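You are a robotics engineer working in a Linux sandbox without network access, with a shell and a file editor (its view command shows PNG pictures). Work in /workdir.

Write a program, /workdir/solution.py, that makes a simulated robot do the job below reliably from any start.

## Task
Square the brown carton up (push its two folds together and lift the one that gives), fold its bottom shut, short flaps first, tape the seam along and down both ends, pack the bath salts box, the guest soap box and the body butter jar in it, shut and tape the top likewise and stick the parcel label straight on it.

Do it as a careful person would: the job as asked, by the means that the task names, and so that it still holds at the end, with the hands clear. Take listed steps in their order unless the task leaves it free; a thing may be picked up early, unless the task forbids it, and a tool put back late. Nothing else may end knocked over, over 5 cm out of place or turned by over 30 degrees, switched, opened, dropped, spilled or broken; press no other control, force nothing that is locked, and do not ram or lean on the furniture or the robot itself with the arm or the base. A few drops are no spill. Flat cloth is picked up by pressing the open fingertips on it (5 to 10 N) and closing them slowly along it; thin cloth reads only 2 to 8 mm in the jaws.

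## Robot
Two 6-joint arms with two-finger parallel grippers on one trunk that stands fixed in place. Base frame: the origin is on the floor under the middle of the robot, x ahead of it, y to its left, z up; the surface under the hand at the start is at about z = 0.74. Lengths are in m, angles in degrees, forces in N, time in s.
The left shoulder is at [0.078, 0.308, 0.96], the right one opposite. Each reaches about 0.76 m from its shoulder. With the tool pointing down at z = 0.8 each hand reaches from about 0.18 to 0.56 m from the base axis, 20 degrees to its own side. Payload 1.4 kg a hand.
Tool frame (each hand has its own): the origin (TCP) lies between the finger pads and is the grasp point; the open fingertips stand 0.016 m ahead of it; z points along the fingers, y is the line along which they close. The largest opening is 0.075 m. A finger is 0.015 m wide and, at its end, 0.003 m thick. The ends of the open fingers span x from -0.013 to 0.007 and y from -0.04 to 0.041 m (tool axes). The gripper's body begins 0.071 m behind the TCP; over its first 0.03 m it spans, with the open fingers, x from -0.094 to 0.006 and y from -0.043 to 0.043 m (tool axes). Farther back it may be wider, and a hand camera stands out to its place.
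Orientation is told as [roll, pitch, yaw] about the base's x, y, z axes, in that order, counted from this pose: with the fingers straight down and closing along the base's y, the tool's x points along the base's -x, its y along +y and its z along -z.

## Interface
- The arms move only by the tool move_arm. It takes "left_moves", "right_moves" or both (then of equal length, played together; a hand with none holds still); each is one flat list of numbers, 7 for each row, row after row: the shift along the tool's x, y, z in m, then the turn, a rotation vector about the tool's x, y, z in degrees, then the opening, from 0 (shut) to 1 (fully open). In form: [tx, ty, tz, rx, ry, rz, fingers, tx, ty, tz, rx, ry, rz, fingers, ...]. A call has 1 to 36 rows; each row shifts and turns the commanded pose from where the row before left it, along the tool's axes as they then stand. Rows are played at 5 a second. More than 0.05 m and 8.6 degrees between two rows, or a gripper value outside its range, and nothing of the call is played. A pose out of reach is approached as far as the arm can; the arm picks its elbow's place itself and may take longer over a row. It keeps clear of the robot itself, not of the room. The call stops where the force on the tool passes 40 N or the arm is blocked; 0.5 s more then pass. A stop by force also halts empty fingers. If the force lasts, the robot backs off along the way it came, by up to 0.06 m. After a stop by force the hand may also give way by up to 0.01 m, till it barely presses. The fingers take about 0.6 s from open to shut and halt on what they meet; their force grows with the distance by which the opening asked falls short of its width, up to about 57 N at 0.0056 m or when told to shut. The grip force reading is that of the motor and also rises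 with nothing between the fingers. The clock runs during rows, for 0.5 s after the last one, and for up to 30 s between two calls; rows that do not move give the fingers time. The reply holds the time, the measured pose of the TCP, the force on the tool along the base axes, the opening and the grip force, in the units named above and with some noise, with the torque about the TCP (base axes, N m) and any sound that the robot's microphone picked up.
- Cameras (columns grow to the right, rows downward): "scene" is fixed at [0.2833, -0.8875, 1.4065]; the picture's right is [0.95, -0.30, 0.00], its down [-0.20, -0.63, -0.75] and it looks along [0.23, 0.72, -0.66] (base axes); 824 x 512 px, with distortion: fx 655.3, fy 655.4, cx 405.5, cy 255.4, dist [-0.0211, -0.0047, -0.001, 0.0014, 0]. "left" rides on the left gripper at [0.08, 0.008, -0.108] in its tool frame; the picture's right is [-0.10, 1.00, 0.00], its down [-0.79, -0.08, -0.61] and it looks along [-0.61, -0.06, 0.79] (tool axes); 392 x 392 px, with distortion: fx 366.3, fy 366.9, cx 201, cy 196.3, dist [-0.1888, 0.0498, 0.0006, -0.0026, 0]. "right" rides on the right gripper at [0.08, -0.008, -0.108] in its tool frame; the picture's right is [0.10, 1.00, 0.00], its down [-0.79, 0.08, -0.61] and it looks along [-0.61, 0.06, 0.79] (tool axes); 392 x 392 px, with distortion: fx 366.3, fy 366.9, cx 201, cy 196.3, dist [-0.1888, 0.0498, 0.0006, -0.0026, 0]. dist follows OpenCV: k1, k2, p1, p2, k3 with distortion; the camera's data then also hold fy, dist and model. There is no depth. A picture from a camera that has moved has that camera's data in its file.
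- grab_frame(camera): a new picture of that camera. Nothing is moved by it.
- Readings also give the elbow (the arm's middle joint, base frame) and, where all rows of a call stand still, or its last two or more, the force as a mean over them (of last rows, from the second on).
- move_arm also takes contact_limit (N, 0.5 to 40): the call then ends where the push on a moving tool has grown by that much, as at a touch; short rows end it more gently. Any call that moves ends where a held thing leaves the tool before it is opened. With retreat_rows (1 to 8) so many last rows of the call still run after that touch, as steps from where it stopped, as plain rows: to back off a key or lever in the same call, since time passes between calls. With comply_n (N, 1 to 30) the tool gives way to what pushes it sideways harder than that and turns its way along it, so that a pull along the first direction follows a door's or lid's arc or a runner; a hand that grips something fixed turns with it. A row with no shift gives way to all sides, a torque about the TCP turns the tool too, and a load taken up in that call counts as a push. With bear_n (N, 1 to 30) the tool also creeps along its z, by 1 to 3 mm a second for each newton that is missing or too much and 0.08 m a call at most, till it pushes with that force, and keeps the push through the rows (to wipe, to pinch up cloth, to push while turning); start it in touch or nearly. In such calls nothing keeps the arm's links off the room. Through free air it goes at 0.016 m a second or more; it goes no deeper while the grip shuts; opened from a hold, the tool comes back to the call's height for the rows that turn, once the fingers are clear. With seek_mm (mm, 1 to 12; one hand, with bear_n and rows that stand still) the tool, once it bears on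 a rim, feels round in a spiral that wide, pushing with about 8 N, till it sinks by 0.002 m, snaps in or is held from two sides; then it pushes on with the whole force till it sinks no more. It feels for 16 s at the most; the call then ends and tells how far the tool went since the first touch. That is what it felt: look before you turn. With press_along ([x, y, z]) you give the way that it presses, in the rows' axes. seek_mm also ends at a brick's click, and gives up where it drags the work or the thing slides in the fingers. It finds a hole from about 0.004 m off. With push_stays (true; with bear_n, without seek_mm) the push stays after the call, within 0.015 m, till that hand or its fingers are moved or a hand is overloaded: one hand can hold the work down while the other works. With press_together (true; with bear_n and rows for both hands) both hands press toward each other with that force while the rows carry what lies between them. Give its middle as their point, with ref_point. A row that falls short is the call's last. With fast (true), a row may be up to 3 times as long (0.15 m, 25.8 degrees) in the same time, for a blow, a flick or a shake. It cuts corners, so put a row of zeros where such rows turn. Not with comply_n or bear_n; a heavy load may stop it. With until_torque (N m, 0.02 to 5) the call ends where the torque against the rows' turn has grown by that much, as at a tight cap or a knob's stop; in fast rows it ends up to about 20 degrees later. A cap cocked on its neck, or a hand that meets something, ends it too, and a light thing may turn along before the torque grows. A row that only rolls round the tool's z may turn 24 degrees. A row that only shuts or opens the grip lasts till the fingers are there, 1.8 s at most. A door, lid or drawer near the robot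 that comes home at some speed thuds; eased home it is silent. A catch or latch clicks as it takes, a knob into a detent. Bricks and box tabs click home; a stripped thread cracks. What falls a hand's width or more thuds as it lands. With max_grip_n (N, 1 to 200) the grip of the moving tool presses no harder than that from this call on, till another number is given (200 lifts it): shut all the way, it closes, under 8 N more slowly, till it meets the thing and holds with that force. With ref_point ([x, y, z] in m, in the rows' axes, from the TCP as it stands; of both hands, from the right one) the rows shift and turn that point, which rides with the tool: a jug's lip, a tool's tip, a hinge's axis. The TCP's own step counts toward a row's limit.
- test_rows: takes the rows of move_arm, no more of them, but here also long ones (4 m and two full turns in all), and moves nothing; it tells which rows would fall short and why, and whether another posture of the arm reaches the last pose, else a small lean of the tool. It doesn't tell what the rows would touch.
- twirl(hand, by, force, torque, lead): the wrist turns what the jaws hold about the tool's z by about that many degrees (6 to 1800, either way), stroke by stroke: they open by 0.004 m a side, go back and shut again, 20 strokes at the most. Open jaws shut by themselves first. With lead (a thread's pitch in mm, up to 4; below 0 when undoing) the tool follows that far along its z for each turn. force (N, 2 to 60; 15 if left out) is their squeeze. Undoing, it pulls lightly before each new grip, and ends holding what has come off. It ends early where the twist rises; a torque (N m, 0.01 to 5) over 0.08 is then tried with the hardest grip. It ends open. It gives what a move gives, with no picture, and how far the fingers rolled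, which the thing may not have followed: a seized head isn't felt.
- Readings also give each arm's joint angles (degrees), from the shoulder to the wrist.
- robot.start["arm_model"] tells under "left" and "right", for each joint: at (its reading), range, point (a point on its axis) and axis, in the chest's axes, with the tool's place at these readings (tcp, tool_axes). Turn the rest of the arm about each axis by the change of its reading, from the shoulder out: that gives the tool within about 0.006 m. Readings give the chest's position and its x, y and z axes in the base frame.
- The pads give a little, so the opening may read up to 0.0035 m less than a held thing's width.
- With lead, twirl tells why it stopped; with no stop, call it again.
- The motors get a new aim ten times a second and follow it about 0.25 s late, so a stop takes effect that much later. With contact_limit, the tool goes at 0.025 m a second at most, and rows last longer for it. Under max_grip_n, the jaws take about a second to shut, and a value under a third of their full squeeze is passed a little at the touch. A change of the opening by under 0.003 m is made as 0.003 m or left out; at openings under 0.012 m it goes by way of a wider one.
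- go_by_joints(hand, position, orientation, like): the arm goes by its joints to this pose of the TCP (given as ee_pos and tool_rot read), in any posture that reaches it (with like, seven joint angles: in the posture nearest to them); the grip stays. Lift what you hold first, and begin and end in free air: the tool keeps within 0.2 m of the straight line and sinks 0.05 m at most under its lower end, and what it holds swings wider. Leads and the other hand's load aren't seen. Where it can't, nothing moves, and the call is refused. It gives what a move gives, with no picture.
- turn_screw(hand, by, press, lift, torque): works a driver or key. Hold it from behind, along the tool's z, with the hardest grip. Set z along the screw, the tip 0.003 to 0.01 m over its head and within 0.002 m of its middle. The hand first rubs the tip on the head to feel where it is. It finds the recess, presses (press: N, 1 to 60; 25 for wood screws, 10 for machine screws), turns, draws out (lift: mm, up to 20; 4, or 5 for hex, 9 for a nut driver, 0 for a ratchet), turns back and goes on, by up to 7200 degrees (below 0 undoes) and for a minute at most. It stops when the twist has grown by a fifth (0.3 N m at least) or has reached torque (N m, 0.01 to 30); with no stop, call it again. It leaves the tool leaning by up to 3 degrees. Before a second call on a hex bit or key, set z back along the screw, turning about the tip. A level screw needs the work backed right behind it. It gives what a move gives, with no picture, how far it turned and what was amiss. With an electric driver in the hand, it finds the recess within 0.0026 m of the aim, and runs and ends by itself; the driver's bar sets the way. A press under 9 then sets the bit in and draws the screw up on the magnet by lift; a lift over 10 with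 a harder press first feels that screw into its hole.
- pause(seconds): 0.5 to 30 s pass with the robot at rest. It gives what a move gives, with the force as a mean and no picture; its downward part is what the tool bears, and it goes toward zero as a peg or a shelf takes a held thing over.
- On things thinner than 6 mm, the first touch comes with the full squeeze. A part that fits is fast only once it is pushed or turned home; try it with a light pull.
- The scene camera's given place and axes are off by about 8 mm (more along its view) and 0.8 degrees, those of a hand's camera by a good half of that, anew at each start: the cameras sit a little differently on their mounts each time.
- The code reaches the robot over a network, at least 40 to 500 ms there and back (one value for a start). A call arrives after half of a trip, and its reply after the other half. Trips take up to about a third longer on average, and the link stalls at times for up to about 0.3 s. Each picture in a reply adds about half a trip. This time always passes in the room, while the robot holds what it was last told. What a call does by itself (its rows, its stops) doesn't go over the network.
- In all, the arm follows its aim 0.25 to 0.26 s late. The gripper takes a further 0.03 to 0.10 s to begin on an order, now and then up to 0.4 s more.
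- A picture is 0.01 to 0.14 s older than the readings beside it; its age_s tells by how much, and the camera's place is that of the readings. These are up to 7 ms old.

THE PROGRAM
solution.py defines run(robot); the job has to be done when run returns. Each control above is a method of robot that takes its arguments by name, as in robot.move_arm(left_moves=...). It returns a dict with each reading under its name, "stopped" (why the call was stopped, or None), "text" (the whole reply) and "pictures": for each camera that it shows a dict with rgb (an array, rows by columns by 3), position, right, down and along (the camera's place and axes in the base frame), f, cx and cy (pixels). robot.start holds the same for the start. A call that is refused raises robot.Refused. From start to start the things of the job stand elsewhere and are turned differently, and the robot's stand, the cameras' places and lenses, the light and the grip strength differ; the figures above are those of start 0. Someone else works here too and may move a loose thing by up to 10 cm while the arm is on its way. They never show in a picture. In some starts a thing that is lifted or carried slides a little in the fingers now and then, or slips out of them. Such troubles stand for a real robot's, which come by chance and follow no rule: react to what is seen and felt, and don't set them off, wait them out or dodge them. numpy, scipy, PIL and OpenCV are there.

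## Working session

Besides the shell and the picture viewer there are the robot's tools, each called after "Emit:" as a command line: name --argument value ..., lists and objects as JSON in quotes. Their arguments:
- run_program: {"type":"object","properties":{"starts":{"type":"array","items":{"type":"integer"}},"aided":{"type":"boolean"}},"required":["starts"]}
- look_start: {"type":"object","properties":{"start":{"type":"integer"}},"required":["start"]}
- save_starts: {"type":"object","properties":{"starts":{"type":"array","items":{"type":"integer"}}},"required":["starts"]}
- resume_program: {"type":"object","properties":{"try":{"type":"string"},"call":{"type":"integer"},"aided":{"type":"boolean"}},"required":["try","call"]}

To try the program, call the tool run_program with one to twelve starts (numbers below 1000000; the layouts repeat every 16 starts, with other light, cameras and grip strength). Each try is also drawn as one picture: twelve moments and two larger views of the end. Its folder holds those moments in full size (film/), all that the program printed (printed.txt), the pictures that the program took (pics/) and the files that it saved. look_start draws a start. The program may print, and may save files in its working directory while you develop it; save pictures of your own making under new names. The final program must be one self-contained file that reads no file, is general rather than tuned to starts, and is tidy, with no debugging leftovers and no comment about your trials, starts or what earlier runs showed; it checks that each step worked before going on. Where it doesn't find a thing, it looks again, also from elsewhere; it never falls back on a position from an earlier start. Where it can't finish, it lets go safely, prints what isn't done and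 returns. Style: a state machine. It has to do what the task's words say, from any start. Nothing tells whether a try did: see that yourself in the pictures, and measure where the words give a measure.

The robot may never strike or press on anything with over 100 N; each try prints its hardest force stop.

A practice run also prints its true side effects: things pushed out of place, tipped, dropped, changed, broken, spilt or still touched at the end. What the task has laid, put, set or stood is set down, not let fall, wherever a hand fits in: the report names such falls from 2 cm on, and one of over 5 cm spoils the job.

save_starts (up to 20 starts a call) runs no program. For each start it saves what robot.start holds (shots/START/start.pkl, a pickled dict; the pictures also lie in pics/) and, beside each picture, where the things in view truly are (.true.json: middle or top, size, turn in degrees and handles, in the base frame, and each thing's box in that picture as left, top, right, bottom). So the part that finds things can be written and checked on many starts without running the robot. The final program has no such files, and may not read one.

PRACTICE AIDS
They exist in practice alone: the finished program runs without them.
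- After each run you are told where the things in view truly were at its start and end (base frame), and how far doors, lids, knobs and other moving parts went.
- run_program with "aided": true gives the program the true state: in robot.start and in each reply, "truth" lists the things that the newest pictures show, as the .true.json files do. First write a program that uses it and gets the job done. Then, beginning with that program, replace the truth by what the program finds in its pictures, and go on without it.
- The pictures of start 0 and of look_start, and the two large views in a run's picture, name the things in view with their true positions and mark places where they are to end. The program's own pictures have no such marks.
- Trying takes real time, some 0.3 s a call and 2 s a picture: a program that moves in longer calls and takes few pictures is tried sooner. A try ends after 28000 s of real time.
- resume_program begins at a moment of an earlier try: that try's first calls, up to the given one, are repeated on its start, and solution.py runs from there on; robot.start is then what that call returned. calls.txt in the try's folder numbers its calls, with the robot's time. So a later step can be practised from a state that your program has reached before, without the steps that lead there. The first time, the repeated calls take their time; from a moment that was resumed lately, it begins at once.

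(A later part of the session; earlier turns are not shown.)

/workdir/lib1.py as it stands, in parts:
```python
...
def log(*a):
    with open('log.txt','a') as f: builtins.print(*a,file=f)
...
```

Emit:
run_program --starts '[5,6,13]' --aided true

```text
start 5: the program ran to its end; ended at 141 s after 87 calls; force stops 1, the hardest at 40 N; side effects: none; picture: runs/072_start5/film.png
truly, at the start (base frame, m): brown carton middle [0.511, -0.173, 0.742], turned -94.0 degrees; bath salts box middle [0.54, 0.1, 0.763], turned -90.0 degrees; brown carton inside top [0.466, -0.17, 0.828], turned -94.0 degrees; guest soap box middle [0.445, 0.142, 0.759], turned -90.0 degrees; body butter jar middle [0.445, 0.045, 0.764], turned -90.0 degrees; parcel label middle [0.684, 0.07, 0.815], turned -90.0 degrees; brown carton left bottom flap middle [0.424, -0.132, 0.749], turned to 0.0 degrees (shut 90.0, open 0.0); brown carton front bottom flap middle [0.417, -0.166, 0.742], turned to 0.0 degrees (shut 90.0, open 0.0); brown carton back bottom flap middle [0.406, -0.336, 0.752], turned to 0.0 degrees (shut 90.0, open 0.0); brown carton left wall middle [0.513, -0.138, 0.749], turned to 2.0 degrees (shut 90.0, open 0.0); brown carton right bottom flap middle [0.408, -0.371, 0.745], turned to -0.0 degrees (shut 90.0, open 0.0); brown carton back wall middle [0.5, -0.342, 0.752], turned to 178.0 degrees (shut 90.0, open 0.0); brown carton right wall middle [0.497, -0.377, 0.745], turned to 2.0 degrees (shut 90.0, open 0.0); brown carton left top flap middle [0.603, -0.144, 0.749], turned to 0.0 degrees (shut 90.0, open 0.0); brown carton front top flap middle [0.605, -0.179, 0.742], turned to 0.0 degrees (shut 90.0, open 0.0); toiletries tray middle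 [0.49, 0.1, 0.745], turned -90.0 degrees
truly, at the end (base frame, m): brown carton middle [0.511, -0.172, 0.742], turned -94.0 degrees; brown carton inside top [0.467, -0.169, 0.828], turned -94.0 degrees; guest soap box middle [0.445, 0.142, 0.759], turned -90.0 degrees; body butter jar middle [0.445, 0.045, 0.764], turned -90.0 degrees; parcel label middle [0.684, 0.07, 0.815], turned -90.0 degrees; brown carton left wall middle [0.513, -0.137, 0.749], turned to 2.0 degrees (shut 90.0, open 0.0); brown carton right bottom flap middle [0.409, -0.371, 0.745], turned to -0.0 degrees (shut 90.0, open 0.0); brown carton left bottom flap middle [0.424, -0.131, 0.749], turned to 0.0 degrees (shut 90.0, open 0.0); blue tape gun middle [0.541, -0.57, 0.769], turned 0.0 degrees; toiletries tray middle [0.49, 0.1, 0.745], turned -90.0 degrees; brown carton back wall middle [0.501, -0.341, 0.752], turned to 178.0 degrees (shut 90.0, open 0.0); brown carton right top flap middle [0.588, -0.382, 0.745], turned to -0.0 degrees (shut 90.0, open 0.0); brown carton left top flap middle [0.603, -0.142, 0.749], turned to 0.0 degrees (shut 90.0, open 0.0); brown carton back bottom flap middle [0.407, -0.335, 0.752], turned to 0.0 degrees (shut 90.0, open 0.0); brown carton front bottom flap middle [0.418, -0.166, 0.742], turned to 0.0 degrees (shut 90.0, open 0.0); brown carton back top flap middle [0.594, -0.347, 0.752], turned to 0.0 degrees (shut 90.0, open 0.0)
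truly, parts that move: brown carton left bottom flap turns from 90 (shut) to 0 (open) degrees: 0 at the start, 0 to 0 on the way, 0 at the end; brown carton front bottom flap turns from 90 (shut) to 0 (open) degrees: 0 at the start, 0 to 0 on the way, 0 at the end; brown carton back bottom flap turns from 90 (shut) to 0 (open) degrees: 0 at the start, 0 to 0 on the way, 0 at the end; brown carton left wall turns from 90 (shut) to 0 (open) degrees: 2 at the start, 2 to 2 on the way, 2 at the end; brown carton right bottom flap turns from 90 (shut) to 0 (open) degrees: -0 at the start, -0 to -0 on the way, -0 at the end; brown carton back wall turns from 90 (shut) to 0 (open) degrees: 178 at the start, 178 to 178 on the way, 178 at the end; brown carton right wall turns from 90 (shut) to 0 (open) degrees: 2 at the start, 2 to 2 on the way, 2 at the end; brown carton left top flap turns from 90 (shut) to 0 (open) degrees: 0 at the start, 0 to 0 on the way, 0 at the end

start 6: the program ran to its end; ended at 170 s after 87 calls; force stops 1, the hardest at 41 N; side effects: pc carton is still touched; pc carton back is still touched; picture: runs/072_start6/film.png
truly, at the start (base frame, m): brown carton middle [0.374, -0.185, 0.742], turned -92.0 degrees; bath salts box middle [0.44, 0.097, 0.763], turned -87.0 degrees; brown carton inside top [0.33, -0.183, 0.828], turned -92.0 degrees; guest soap box middle [0.343, 0.133, 0.759], turned -87.0 degrees; body butter jar middle [0.349, 0.036, 0.764], turned -87.0 degrees; parcel label middle [0.562, 0.106, 0.815], turned -91.0 degrees; brown carton left wall middle [0.375, -0.15, 0.749], turned to 2.0 degrees (shut 90.0, open 0.0); brown carton left bottom flap middle [0.285, -0.147, 0.749], turned to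 0.0 degrees (shut 90.0, open 0.0); brown carton front bottom flap middle [0.28, -0.182, 0.742], turned to 0.0 degrees (shut 90.0, open 0.0); toiletries tray middle [0.39, 0.094, 0.745], turned -87.0 degrees; brown carton left top flap middle [0.465, -0.152, 0.749], turned to 0.0 degrees (shut 90.0, open 0.0); brown carton front top flap middle [0.468, -0.187, 0.742], turned to 0.0 degrees (shut 90.0, open 0.0); brown carton back wall middle [0.369, -0.355, 0.752], turned to 178.0 degrees (shut 90.0, open 0.0); brown carton back bottom flap middle [0.276, -0.352, 0.752], turned to 0.0 degrees (shut 90.0, open 0.0); brown carton right wall middle [0.369, -0.39, 0.745], turned to 2.0 degrees (shut 90.0, open 0.0); brown carton back top flap middle [0.463, -0.357, 0.752], turned to 0.0 degrees (shut 90.0, open 0.0)
truly, at the end (base frame, m): brown carton middle [0.379, -0.179, 0.743], turned -91.0 degrees; bath salts box middle [0.44, 0.097, 0.763], turned -87.0 degrees; brown carton inside top [0.334, -0.179, 0.83], turned -91.0 degrees; guest soap box middle [0.343, 0.133, 0.759], turned -87.0 degrees; body butter jar middle [0.349, 0.036, 0.764], turned -87.0 degrees; parcel label middle [0.562, 0.106, 0.815], turned -91.0 degrees; brown carton left wall middle [0.379, -0.144, 0.75], turned to 2.0 degrees (shut 90.0, open 0.0); brown carton left bottom flap middle [0.289, -0.142, 0.75], turned to 0.0 degrees (shut 90.0, open 0.0); brown carton right bottom flap middle [0.285, -0.382, 0.744], turned to -0.0 degrees (shut 90.0, open 0.0); brown carton back wall middle [0.375, -0.349, 0.751], turned to 178.0 degrees (shut 90.0, open 0.0); brown carton front bottom flap middle [0.285, -0.177, 0.743], turned to 0.0 degrees (shut 90.0, open 0.0); brown carton back bottom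 flap middle [0.281, -0.347, 0.751], turned to 0.0 degrees (shut 90.0, open 0.0); brown carton right top flap middle [0.464, -0.386, 0.744], turned to -0.0 degrees (shut 90.0, open 0.0); toiletries tray middle [0.39, 0.094, 0.745], turned -87.0 degrees; brown carton left top flap middle [0.469, -0.146, 0.75], turned to 0.0 degrees (shut 90.0, open 0.0); blue tape gun middle [0.448, -0.587, 0.769], turned -7.0 degrees
truly, parts that move: brown carton left wall turns from 90 (shut) to 0 (open) degrees: 2 at the start, 2 to 2 on the way, 2 at the end; brown carton left bottom flap turns from 90 (shut) to 0 (open) degrees: 0 at the start, 0 to 0 on the way, 0 at the end; brown carton front bottom flap turns from 90 (shut) to 0 (open) degrees: 0 at the start, 0 to 0 on the way, 0 at the end; brown carton left top flap turns from 90 (shut) to 0 (open) degrees: 0 at the start, 0 to 0 on the way, 0 at the end; brown carton front top flap turns from 90 (shut) to 0 (open) degrees: 0 at the start, 0 to 0 on the way, 0 at the end; brown carton back wall turns from 90 (shut) to 0 (open) degrees: 178 at the start, 178 to 178 on the way, 178 at the end; brown carton back bottom flap turns from 90 (shut) to 0 (open) degrees: 0 at the start, 0 to 0 on the way, 0 at the end; brown carton right wall turns from 90 (shut) to 0 (open) degrees: 2 at the start, 2 to 2 on the way, 2 at the end

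start 13: the program ran to its end; ended at 170 s after 93 calls; force stops 1, the hardest at 44 N; side effects: none; picture: runs/072_start13/film.png
truly, at the start (base frame, m): brown carton middle [0.538, -0.282, 0.742], turned -82.0 degrees; bath salts box middle [0.559, -0.007, 0.763], turned -87.0 degrees; brown carton inside top [0.494, -0.288, 0.828], turned -82.0 degrees; guest soap box middle [0.462, 0.031, 0.759], turned -87.0 degrees; body butter jar middle [0.466, -0.066, 0.764], turned -87.0 degrees; parcel label middle [0.676, -0.039, 0.815], turned -87.0 degrees; brown carton left bottom flap middle [0.444, -0.259, 0.749], turned to 0.0 degrees (shut 90.0, open 0.0); brown carton front bottom flap middle [0.445, -0.295, 0.742], turned to 0.0 degrees (shut 90.0, open 0.0); brown carton left wall middle [0.533, -0.247, 0.749], turned to 2.0 degrees (shut 90.0, open 0.0); brown carton back bottom flap middle [0.469, -0.463, 0.752], turned to 0.0 degrees (shut 90.0, open 0.0); brown carton right bottom flap middle [0.477, -0.497, 0.745], turned to -0.0 degrees (shut 90.0, open 0.0); brown carton left top flap middle [0.622, -0.234, 0.749], turned to 0.0 degrees (shut 90.0, open 0.0); toiletries tray middle [0.509, -0.009, 0.745], turned -87.0 degrees; brown carton back wall middle [0.562, -0.45, 0.752], turned to 178.0 degrees (shut 90.0, open 0.0); brown carton front top flap middle [0.631, -0.269, 0.742], turned to 0.0 degrees (shut 90.0, open 0.0); brown carton right wall middle [0.567, -0.485, 0.745], turned to 2.0 degrees (shut 90.0, open 0.0)
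truly, at the end (base frame, m): brown carton middle [0.539, -0.279, 0.742], turned -82.0 degrees; bath salts box middle [0.559, -0.007, 0.763], turned -87.0 degrees; guest soap box middle [0.462, 0.031, 0.759], turned -87.0 degrees; body butter jar middle [0.466, -0.066, 0.764], turned -87.0 degrees; parcel label middle [0.676, -0.039, 0.815], turned -87.0 degrees; blue tape gun middle [0.536, -0.665, 0.769], turned -25.0 degrees; brown carton left wall middle [0.534, -0.244, 0.749], turned to 2.0 degrees (shut 90.0, open 0.0); brown carton left bottom flap middle [0.445, -0.256, 0.749], turned to 0.0 degrees (shut 90.0, open 0.0); brown carton right bottom flap middle [0.477, -0.494, 0.745], turned to -0.0 degrees (shut 90.0, open 0.0); toiletries tray middle [0.509, -0.009, 0.745], turned -87.0 degrees; brown carton back wall middle [0.561, -0.448, 0.752], turned to 178.0 degrees (shut 90.0, open 0.0); brown carton left top flap middle [0.624, -0.233, 0.749], turned to 0.0 degrees (shut 90.0, open 0.0); brown carton front bottom flap middle [0.446, -0.292, 0.742], turned to 0.0 degrees (shut 90.0, open 0.0); brown carton back bottom flap middle [0.468, -0.46, 0.752], turned to 0.0 degrees (shut 90.0, open 0.0); brown carton right top flap middle [0.655, -0.471, 0.745], turned to -0.0 degrees (shut 90.0, open 0.0); brown carton front top flap middle [0.632, -0.267, 0.742], turned to 0.0 degrees (shut 90.0, open 0.0)
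truly, parts that move: brown carton left bottom flap turns from 90 (shut) to 0 (open) degrees: 0 at the start, 0 to 0 on the way, 0 at the end; brown carton front bottom flap turns from 90 (shut) to 0 (open) degrees: 0 at the start, 0 to 0 on the way, 0 at the end; brown carton left wall turns from 90 (shut) to 0 (open) degrees: 2 at the start, 2 to 2 on the way, 2 at the end; brown carton back bottom flap turns from 90 (shut) to 0 (open) degrees: 0 at the start, 0 to 0 on the way, 0 at the end; brown carton right bottom flap turns from 90 (shut) to 0 (open) degrees: -0 at the start, -0 to -0 on the way, -0 at the end; brown carton left top flap turns from 90 (shut) to 0 (open) degrees: 0 at the start, 0 to 0 on the way, 0 at the end; brown carton back wall turns from 90 (shut) to 0 (open) degrees: 178 at the start, 178 to 178 on the way, 178 at the end; brown carton front top flap turns from 90 (shut) to 0 (open) degrees: 0 at the start, 0 to 0 on the way, 0 at the end
```

```bash
cd /workdir; cat > lg.sh <<'E'
#!/bin/bash
# lg.sh RUNGLOB [from-pattern] : logs after the pattern, without pure travel lines
for d in runs/$1; do echo "--- $d"; awk -v p="${2:-^==}" '$0~p{f=1} f' $d/log.txt | sed 's/ *$//' | cut -c1-${W:-190}; done
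E
chmod +x lg.sh; ./lg.sh "072_start5"; grep -hE "^(LOOK|TROUBLE|grasp|RES)" runs/072_start{6,13}/log.txt
```

```text
--- runs/072_start5
== square
#82 L(492,-24,763)e(-7,4,-2)f(-1,0,2)w0 lie(513,-163,-93,2)(0,0,0,0)
#83 R(476,-471,769)e(-4,4,4)f(-1,1,2)w0 lie(513,-163,-93,2)(0,0,0,0)
#84 L(501,-29,766)e(2,-1,0)f(-5,3,2)w0 R(484,-479,763)e(4,-3,-1)f(0,-1,2)w0 lie(513,-163,-93,2)(0,0,0,0)
#85 L(498,-30,738)e(-2,0,3)f(-10,6,9)w0 R(484,-475,743)e(4,-2,2)f(-2,-4,10)w0 lie(513,-163,-93,2)(0,0,0,0)
#86 L(497,-31,740)e(-1,11,2)f(5,0,3)w0 R(491,-462,745)e(7,-61,-44)f(-4,3,2)w0 lie(513,-162,-93,2)(0,0,0,0) stopped in row 11 (right hand): the force on the tool passed its limit at 40 N (the
TROUBLE square stopped in row 11 (right hand): the force on the tool passed its limit at 40 N (the readings are from after the stop); the commanded pose is now the measured one
MARK trouble 86
RES gun(5,4,0) salts(3,3,1) soap(2,3,1) jar(3,3,0) label(2,4,0) tray(1,3,-1) leaflet@(670,-215,-5) [0.0035 0.0007 0.3874]
TROUBLE square stopped in row 12 (left hand): the force on the tool passed its limit at 41 N (the readings are from after the stop); the commanded pose is now the measured one
RES gun(13,8,1) salts(0,10,1) soap(0,7,1) jar(2,8,0) label(1,12,1) tray(-4,12,-2) leaflet@(755,-383,8) [ 0.0003 -0.0031  1.3259]
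TROUBLE square stopped in row 5 (right hand): the force on the tool passed its limit at 44 N (the readings are from after the stop); the commanded pose is now the measured one
```

```bash
cd /workdir; ./lg.sh "072_start6"; ./lg.sh "072_start13"; grep -n -B1 -A14 "^#[1-9] " runs/011_start8/log.txt | head -0; sed -n 1,14p runs/034_start5/log.txt | cut -c1-200
```

```text
--- runs/072_start6
== square
#82 L(357,-45,765)e(-5,2,1)f(-2,2,3)w0 lie(379,-182,-92,2)(0,0,0,0)
#83 R(349,-491,767)e(-3,4,2)f(0,-1,3)w0 lie(379,-182,-92,2)(0,0,0,0)
#84 L(361,-47,764)e(-1,0,-1)f(-5,4,2)w0 R(355,-499,764)e(3,-4,0)f(0,-1,2)w0 lie(379,-182,-92,2)(0,0,0,0)
#85 L(360,-50,739)e(-2,0,4)f(-7,15,28)w0 R(354,-496,742)e(2,-3,1)f(-1,0,5)w0 lie(379,-182,-92,2)(0,0,0,0)
#86 L(360,-52,741)e(-4,8,3)f(0,0,6)w0 R(365,-471,743)e(11,-52,-47)f(-2,3,2)w0 lie(384,-176,-91,2)(0,0,0,0) stopped in row 12 (left hand): the force on the tool passed its limit at 41 N (the 
TROUBLE square stopped in row 12 (left hand): the force on the tool passed its limit at 41 N (the readings are from after the stop); the commanded pose is now the measured one
MARK trouble 86
--- runs/072_start13
== square
#89 L(499,-139,764)e(-5,4,-1)f(-1,0,2)w0 lie(545,-273,-81,2)(0,0,0,0)
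#90 R(569,-583,766)e(-3,2,0)f(-4,3,2)w0 lie(545,-273,-81,2)(0,0,0,0)
#91 L(502,-141,761)e(-2,2,-4)f(5,-4,-2)w0 R(569,-583,757)e(-4,3,-9)f(4,-3,0)w0 lie(545,-273,-81,2)(0,0,0,0)
#92 L(512,-149,743)e(7,-4,7)f(8,-8,2)w0 R(577,-585,765)e(4,-3,22)f(-7,4,2)w0 lie(546,-270,-81,2)(0,0,0,0) stopped in row 5 (right hand): the force on the tool passed its limit at 44 N (the r
TROUBLE square stopped in row 5 (right hand): the force on the tool passed its limit at 44 N (the readings are from after the stop); the commanded pose is now the measured one
MARK trouble 92
   carton (518,-149,742) -100.0 0 btf=-1 bw=103 fbf=1 lbf=1 ltf=1 lw=77 rw=77
p0 14
#23 t42.0 R p(365,-177,974) e(1,2,-4) eR(1,1,0) f(0,0,3) w60  
#24 t43.7 R p(349,-160,913) e(-2,-3,-2) eR(-1,1,-1) f(-2,1,2) w60  
#26 t45.2 R p(399,-170,912) e(-1,-3,-3) eR(0,0,-1) f(-2,-1,3) w60  
#28 t46.7 R p(400,-169,916) e(0,-3,1) eR(0,0,-1) f(-1,0,0) w3  
57.6
   carton (518,-145,743) -101.0 1 bbf=-9 btf=-1 bw=105 fbf=1 lbf=1 ltf=1 lw=75 rw=75
MARK pinched 29
#30 t48.3 R p(401,-202,999) e(8,1,6) eR(0,-4,-1) f(1,-1,-3) w3  
   carton (439,-137,798) -97.0 26 bbf=-8 btf=-1 bw=112 fbf=1 ftf=3 lbf=1 ltf=1 lw=68 rw=68
     15 25 [-0.13 -0.28  0.05] (501,-210,942)
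#32 t49.6 R p(401,-232,1036) e(7,0,5) eR(0,-3,-1) f(-3,-2,-2) w3  
   carton (370,-161,838) -95.0 46 bbf=-4 btf=-1 bw=111 fbf=1 ftf=3 lbf=1 ltf=1 lw=69 rw=69
```

```bash
cd /workdir && ls && wc -l p/*.py && cat p/a_geometry.py p/b_kinematics.py
```

```text
__pycache__
b.sh
crop.py
dry.py
dry1.py
exp
last.sh
lg.sh
lib0.py
lib1.py
mk.sh
mont.py
p
pics
runs
shots
solution.py
src
start0
tools.py
v
   72 p/a_geometry.py
  166 p/b_kinematics.py
  174 p/c_motion.py
  209 p/d_vision.py
   90 p/dev.py
  138 p/e_things.py
  154 p/f_eyes.py
   82 p/g_survey.py
   95 p/h_square.py
   85 p/i_flaps.py
    9 p/z_job.py
 1274 total
import math

import cv2
import numpy as np
from scipy.optimize import least_squares
from scipy.spatial.transform import Rotation

# ---------------------------------------------------------------- geometry

UP = np.array([0.0, 0.0, 1.0])
DOWN = np.diag([-1.0, 1.0, -1.0])
TABLE = 0.74


def sind(a):
    return math.sin(math.radians(a))


def cosd(a):
    return math.cos(math.radians(a))


def norm(v):
    return float(np.linalg.norm(v))


def unit(v):
    return np.asarray(v, float) / norm(v)


def cross(a, b):
    return np.array([a[1] * b[2] - a[2] * b[1], a[2] * b[0] - a[0] * b[2], a[0] * b[1] - a[1] * b[0]], float)


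def heading(a):
    return np.array([cosd(a), sind(a), 0.0])


def bearing(v):
    return math.degrees(math.atan2(v[1], v[0]))


def wrap(a, period=360):
    return (a + period / 2) % period - period / 2


def rot(v):
    return cv2.Rodrigues(np.radians(np.asarray(v, float)))[0]


def rotvec(R):
    return np.degrees(Rotation.from_matrix(R).as_rotvec())


def aim(z, y=None, x=None):
    """Tool axes from the fingers' direction and either the closing line or the camera's side."""
    z = unit(z)
    y = cross(z, x) if y is None else np.asarray(y, float)
    y = unit(y - z * (z @ y))
    return np.column_stack([cross(y, z), y, z])


class Box:
    def __init__(self, centre, axes, half):
        self.centre, self.half = np.asarray(centre, float), np.asarray(half, float)
        self.axes = rot(axes * UP) if np.isscalar(axes) else axes

    def distance(self, points):
        d = np.abs((points - self.centre) @ self.axes) - self.half
        return np.sqrt((np.maximum(d, 0) ** 2).sum(-1)) + np.minimum(d.max(-1), 0)


# ---------------------------------------------------------------- the arms' shape and reach

LEFT, RIGHT = 1, -1
UPPER_ARM, FOREARM, FOREARM_BEND, WRIST = 0.264, 0.2522, 13.76, 0.074
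TCP_FROM_WRIST = np.array([0.044, 0.0, 0.1663])
JOINT_LOW = np.array([-90.0, -25, 26, -88, 2, -118])
JOINT_HIGH = np.array([100.0, 118, 155, 88, 178, 118])
JOINT_WEIGHTS = np.array([2, 2, 1.5, 1, 1, 0.6])
TIP = np.array([0.0, 0.0, 0.016])
PLATFORM = Box([0, 0, 0.8], 0, [0.18, 0.44, 0.095])
FINGER = np.array([(0.006, 0.0205, -0.045), (0.006, 0.0068, -0.0127), (0.005, 0.0025, 0.016), (0.004, 0, 0.016),
                   (-0.009, 0, 0.014), (-0.042, 0, -0.035)])
FOREARM_BALLS = 6
ARM_ERRORS = 27


def arm_base(side):
    return np.array([0.06, 0.3 * side, 0.96])


def inverse(side, p, R):
    """The six joint angles for a tool pose, or for many; beyond reach they run past their limits."""
    w, x, z = (p - R @ TCP_FROM_WRIST - arm_base(side)).T, R[..., 0].T, R[..., 2].T
    azimuth = np.arctan2(w[1], w[0])
    c, s = np.cos(azimuth), np.sin(azimuth)
    pitch, swing = np.arctan2(c * z[0] + s * z[1], z[2]) % math.tau, np.arcsin(np.clip(c * z[1] - s * z[0], -1, 1))
    r, h = np.hypot(w[0], w[1]) - 0.02 - WRIST * np.sin(pitch), w[2] - WRIST * np.cos(pitch)
    stretch = (r * r + h * h - UPPER_ARM ** 2 - FOREARM ** 2) / (2 * UPPER_ARM * FOREARM)
    bend = np.arccos(np.clip(stretch, -1, 0.98))
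    shoulder = np.arctan2(r, h) - np.arctan2(FOREARM * np.sin(bend), UPPER_ARM + FOREARM * np.cos(bend))
    out, lateral = c * x[0] + s * x[1], c * x[1] - s * x[0]
    roll = np.arctan2(np.cos(swing) * lateral - np.sin(swing) * (out * np.sin(pitch) + x[2] * np.cos(pitch)),
                      out * np.cos(pitch) - x[2] * np.sin(pitch))
    joints = [-side * azimuth, shoulder, bend - 3.5 * np.maximum(stretch - 0.98, 0), pitch - bend - shoulder,
              side * swing, -side * roll]
    return np.degrees(joints).T + [0, 0, FOREARM_BEND, -FOREARM_BEND, 90, 0]


def forward(side, joints):
    """Tool places, tool axes, and elbow, wrist pitch, wrist yaw and wrist motor places for rows of joint angles."""
    q = np.radians(np.atleast_2d(joints)).T[..., None]
    azimuth, pitch, swing, roll = -side * q[0], q[1] + q[2] + q[3], side * (q[4] - math.pi / 2), -side * q[5]
    out = np.hstack([np.cos(azimuth), np.sin(azimuth), 0 * azimuth])
    lateral = np.hstack([-np.sin(azimuth), np.cos(azimuth), 0 * azimuth])

    def link(a):
        return out * np.sin(a) + UP * np.cos(a)

    elbow = arm_base(side) + 0.02 * out + UPPER_ARM * link(q[1])
    wrist = elbow + FOREARM * link(q[1] + q[2] - math.radians(FOREARM_BEND))
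    along, behind = link(pitch), link(pitch + math.pi / 2)
    z = np.cos(swing) * along + np.sin(swing) * lateral
    y0 = np.cos(swing) * lateral - np.sin(swing) * along
    R = np.stack([np.cos(roll) * behind + np.sin(roll) * y0, np.cos(roll) * y0 - np.sin(roll) * behind, z], -1)
    yaw_axis = wrist + WRIST * along
    return yaw_axis + R @ TCP_FROM_WRIST, R, (elbow, wrist, yaw_axis, yaw_axis - 0.058 * behind)


def bending(side, joints):
    """How the joints may stand off their readings: one row of angles for each unknown of the calibration."""
    p, R, (_, wrist, yaw_axis, motor) = forward(side, joints)
    hand = p[0] + R[0] @ [-0.035, 0, -0.11]
    out = heading(-side * joints[0])
    levers = [0, (wrist[0] - arm_base(side)) @ out / 0.3, 0, (hand - wrist[0]) @ out / 0.12,
              side * unit(yaw_axis[0] - motor[0]) @ cross(hand - yaw_axis[0], UP) / 0.08, 0]
    angles = np.radians(joints - (JOINT_LOW + JOINT_HIGH) / 2)
    return np.vstack([2 * np.eye(6), 0.6 * np.diag(np.sin(angles)), 0.6 * np.diag(np.cos(angles)),
                      0.6 * np.diag(levers)[[1, 3, 4]]])


def calibrated(side, joints, errors):
    """The tool's true pose at these joint readings; the last six errors shift and turn the tool itself."""
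    p, R, _ = forward(side, joints + errors[:-6] @ bending(side, joints))
    return p[0] + R[0] @ (0.005 * errors[-6:-3]), R[0] @ rot(0.4 * errors[-3:])


def slack(joints):
    return np.minimum(joints - JOINT_LOW, JOINT_HIGH - joints)


def hand_balls(opening, tips=True):
    """Rows of (x, y, z, radius) in tool axes that outline the hand."""
    gap = 0.0375 * opening
    slices = ((0.016, 0.003, -0.008), (-0.005, 0.010, -0.027), (-0.03, 0.019, -0.05), (-0.055, 0.028, -0.07))
    balls = [(x, s * (gap + thick), z, 0) for z, thick, back in slices[0 if tips else 2:]
             for s in (-1, 1) for x in (0.006, back)]
    balls += [(-0.094, s * (gap + 0.012), -0.056, 0) for s in (-1, 1)]
    balls += [(x, y, z, 0) for x in (0.006, -0.044, -0.094) for y in (-0.045, 0, 0.045) for z in (-0.06, -0.09)]
    balls += [(-0.044, 0, -0.12, 0.032), (-0.044, 0, -0.16, 0.032)]
    balls += [(0.025, 0, -0.12, 0.005), (0.055, 0, -0.12, 0.005), (0.093, 0, -0.124, 0.02)]
    return np.array(balls)


def arm_parts(side, p, R, opening):
    """The arm as convex pieces: (points, radius) each."""
    elbow, wrist, yaw_axis, motor = (place[0] for place in forward(side, inverse(side, p, R))[2])
    finger = np.vstack([FINGER, (0.006, 0, -0.07), (0.006, 0.03, -0.07), (-0.07, 0, -0.07), (-0.07, 0.03, -0.07)])
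    finger = finger + [0, 0.0375 * opening, 0]
    slab = np.array([(x, y, z) for x in (-0.094, 0.006) for y in (-0.05, 0.05) for z in (-0.062, -0.09)])
    hand = [(finger, 0.003), (finger * [1, -1, 1], 0.003), (slab, 0.002), ([(-0.044, 0, -0.11), (-0.044, 0, -0.17)], 0.04),
            ([(0, 0, -0.12), (0.093, 0, -0.124)], 0.022)]
    limbs = [([wrist, yaw_axis, motor], 0.05), ([elbow, wrist], 0.05), ([arm_base(side), elbow], 0.055)]
    return [(p + np.array(points) @ R.T, radius) for points, radius in hand] + [(np.array(a), r) for a, r in limbs]


def arm_balls(side, joints, hand):
    """Centres and radii of balls along the forearm, the wrist and the hand, for rows of joint angles."""
    p, R, (elbow, wrist, yaw_axis, motor) = forward(side, joints)
    shares = np.linspace(0, 1, FOREARM_BALLS)[:, None]
    limbs = [elbow[:, None] + shares * (wrist - elbow)[:, None], np.stack([(wrist + yaw_axis) / 2, yaw_axis, motor], 1)]
    centres = np.concatenate(limbs + [p[:, None] + hand[:, :3] @ R.transpose(0, 2, 1)], 1)
    return centres, np.concatenate([[0.035] * FOREARM_BALLS, [0.04, 0.04, 0.035], hand[:, 3]])


def clearance(side, joints, hand, boxes, other=None):
    """Each ball's distance from the table, the boxes and the other arm's balls."""
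    centres, radii = arm_balls(side, joints, hand)
    d = np.min([centres[..., 2] - TABLE] + [box.distance(centres) for box in (PLATFORM, *boxes)], 0)
    if other is not None:
        theirs, their_radii = other[0][0], other[1]
        squared = (centres ** 2).sum(-1)[..., None] + (theirs ** 2).sum(-1) - 2 * centres @ theirs.T
        forearm = (np.arange(len(radii)) < FOREARM_BALLS)[:, None] | (np.arange(len(theirs)) < FOREARM_BALLS)
        d = np.minimum(d, (np.sqrt(np.maximum(squared, 0)) - their_radii - np.where(forearm, 0.045, 0.015)).min(-1))
    return d - radii


def shadow(side, joints, eye, points):
    """For rows of joint angles: the share of the points that the arm hides from the eye."""
    centres, _ = arm_balls(side, joints, np.array([(-0.044, 0, -0.14, 0), (-0.044, 0, -0.07, 0), (0, 0, -0.03, 0)]))
    rays = (points - eye) / np.linalg.norm(points - eye, axis=1, keepdims=True)
    along = np.clip((centres - eye) @ rays.T, 0, np.linalg.norm(points - eye, axis=1))
    return (((centres - eye) ** 2).sum(-1)[..., None] - along ** 2 < 0.06 ** 2).any(1).mean(1)


def plan_route(side, start, goal, hand, boxes, other):
    """Joint way points from start to goal that keep clear, and by how much they fail to."""
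    shares = np.linspace(0, 1, 9)[1:, None]
    ends = clearance(side, np.array([start, goal]), hand, boxes, other)
    end_places = arm_balls(side, np.array([start, goal]), hand)[0]

    def judge(vias):
        knots = np.concatenate([np.tile(start, (len(vias), 1, 1)), vias, np.tile(goal, (len(vias), 1, 1))], 1)
        legs = np.diff(knots, axis=1)
        joints = (knots[:, :-1, None] + shares * legs[:, :, None]).reshape(-1, 6)
        places = arm_balls(side, joints, hand)[0]
        need = np.minimum(0.035, (ends[:, None] + 0.3 * np.linalg.norm(places - end_places[:, None], axis=-1)).min(0))
        room = clearance(side, joints, hand, boxes, other)
        lack = np.maximum(need - room, 0).max(1).reshape(len(vias), -1)
        hit = np.maximum(np.minimum(need - 0.01, 0.008) - room, 0).max(1).reshape(len(vias), -1)
        length = np.linalg.norm(legs * JOINT_WEIGHTS, axis=-1).sum(1)
        return length + 2000 * lack.sum(1) + 20000 * hit.sum(1), hit.max(1), lack.max(1)

    best = (start + np.array([[1 / 3], [2 / 3]]) * (goal - start))[None]
    scores = judge(best)
    if scores[2][0] > 0.003:
        random = np.random.default_rng(0)
        for spread in (35, 30, 20, 14, 9, 6, 4):
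            noise = random.normal(size=(40, 2, 6)) + random.normal(size=(40, 1, 6))
            tries = best[random.integers(len(best), size=40)] + noise * spread * [0.4, 0.5, 0.6, 0.7, 0.6, 0.6]
            tries = np.concatenate([best, np.clip(tries, JOINT_LOW + 6, JOINT_HIGH - 6)])
            scores = judge(tries)
            order = np.argsort(scores[0])[:4]
            best, scores = tries[order], [s[order] for s in scores]
    return [*best[0], goal], scores[1][0]
```

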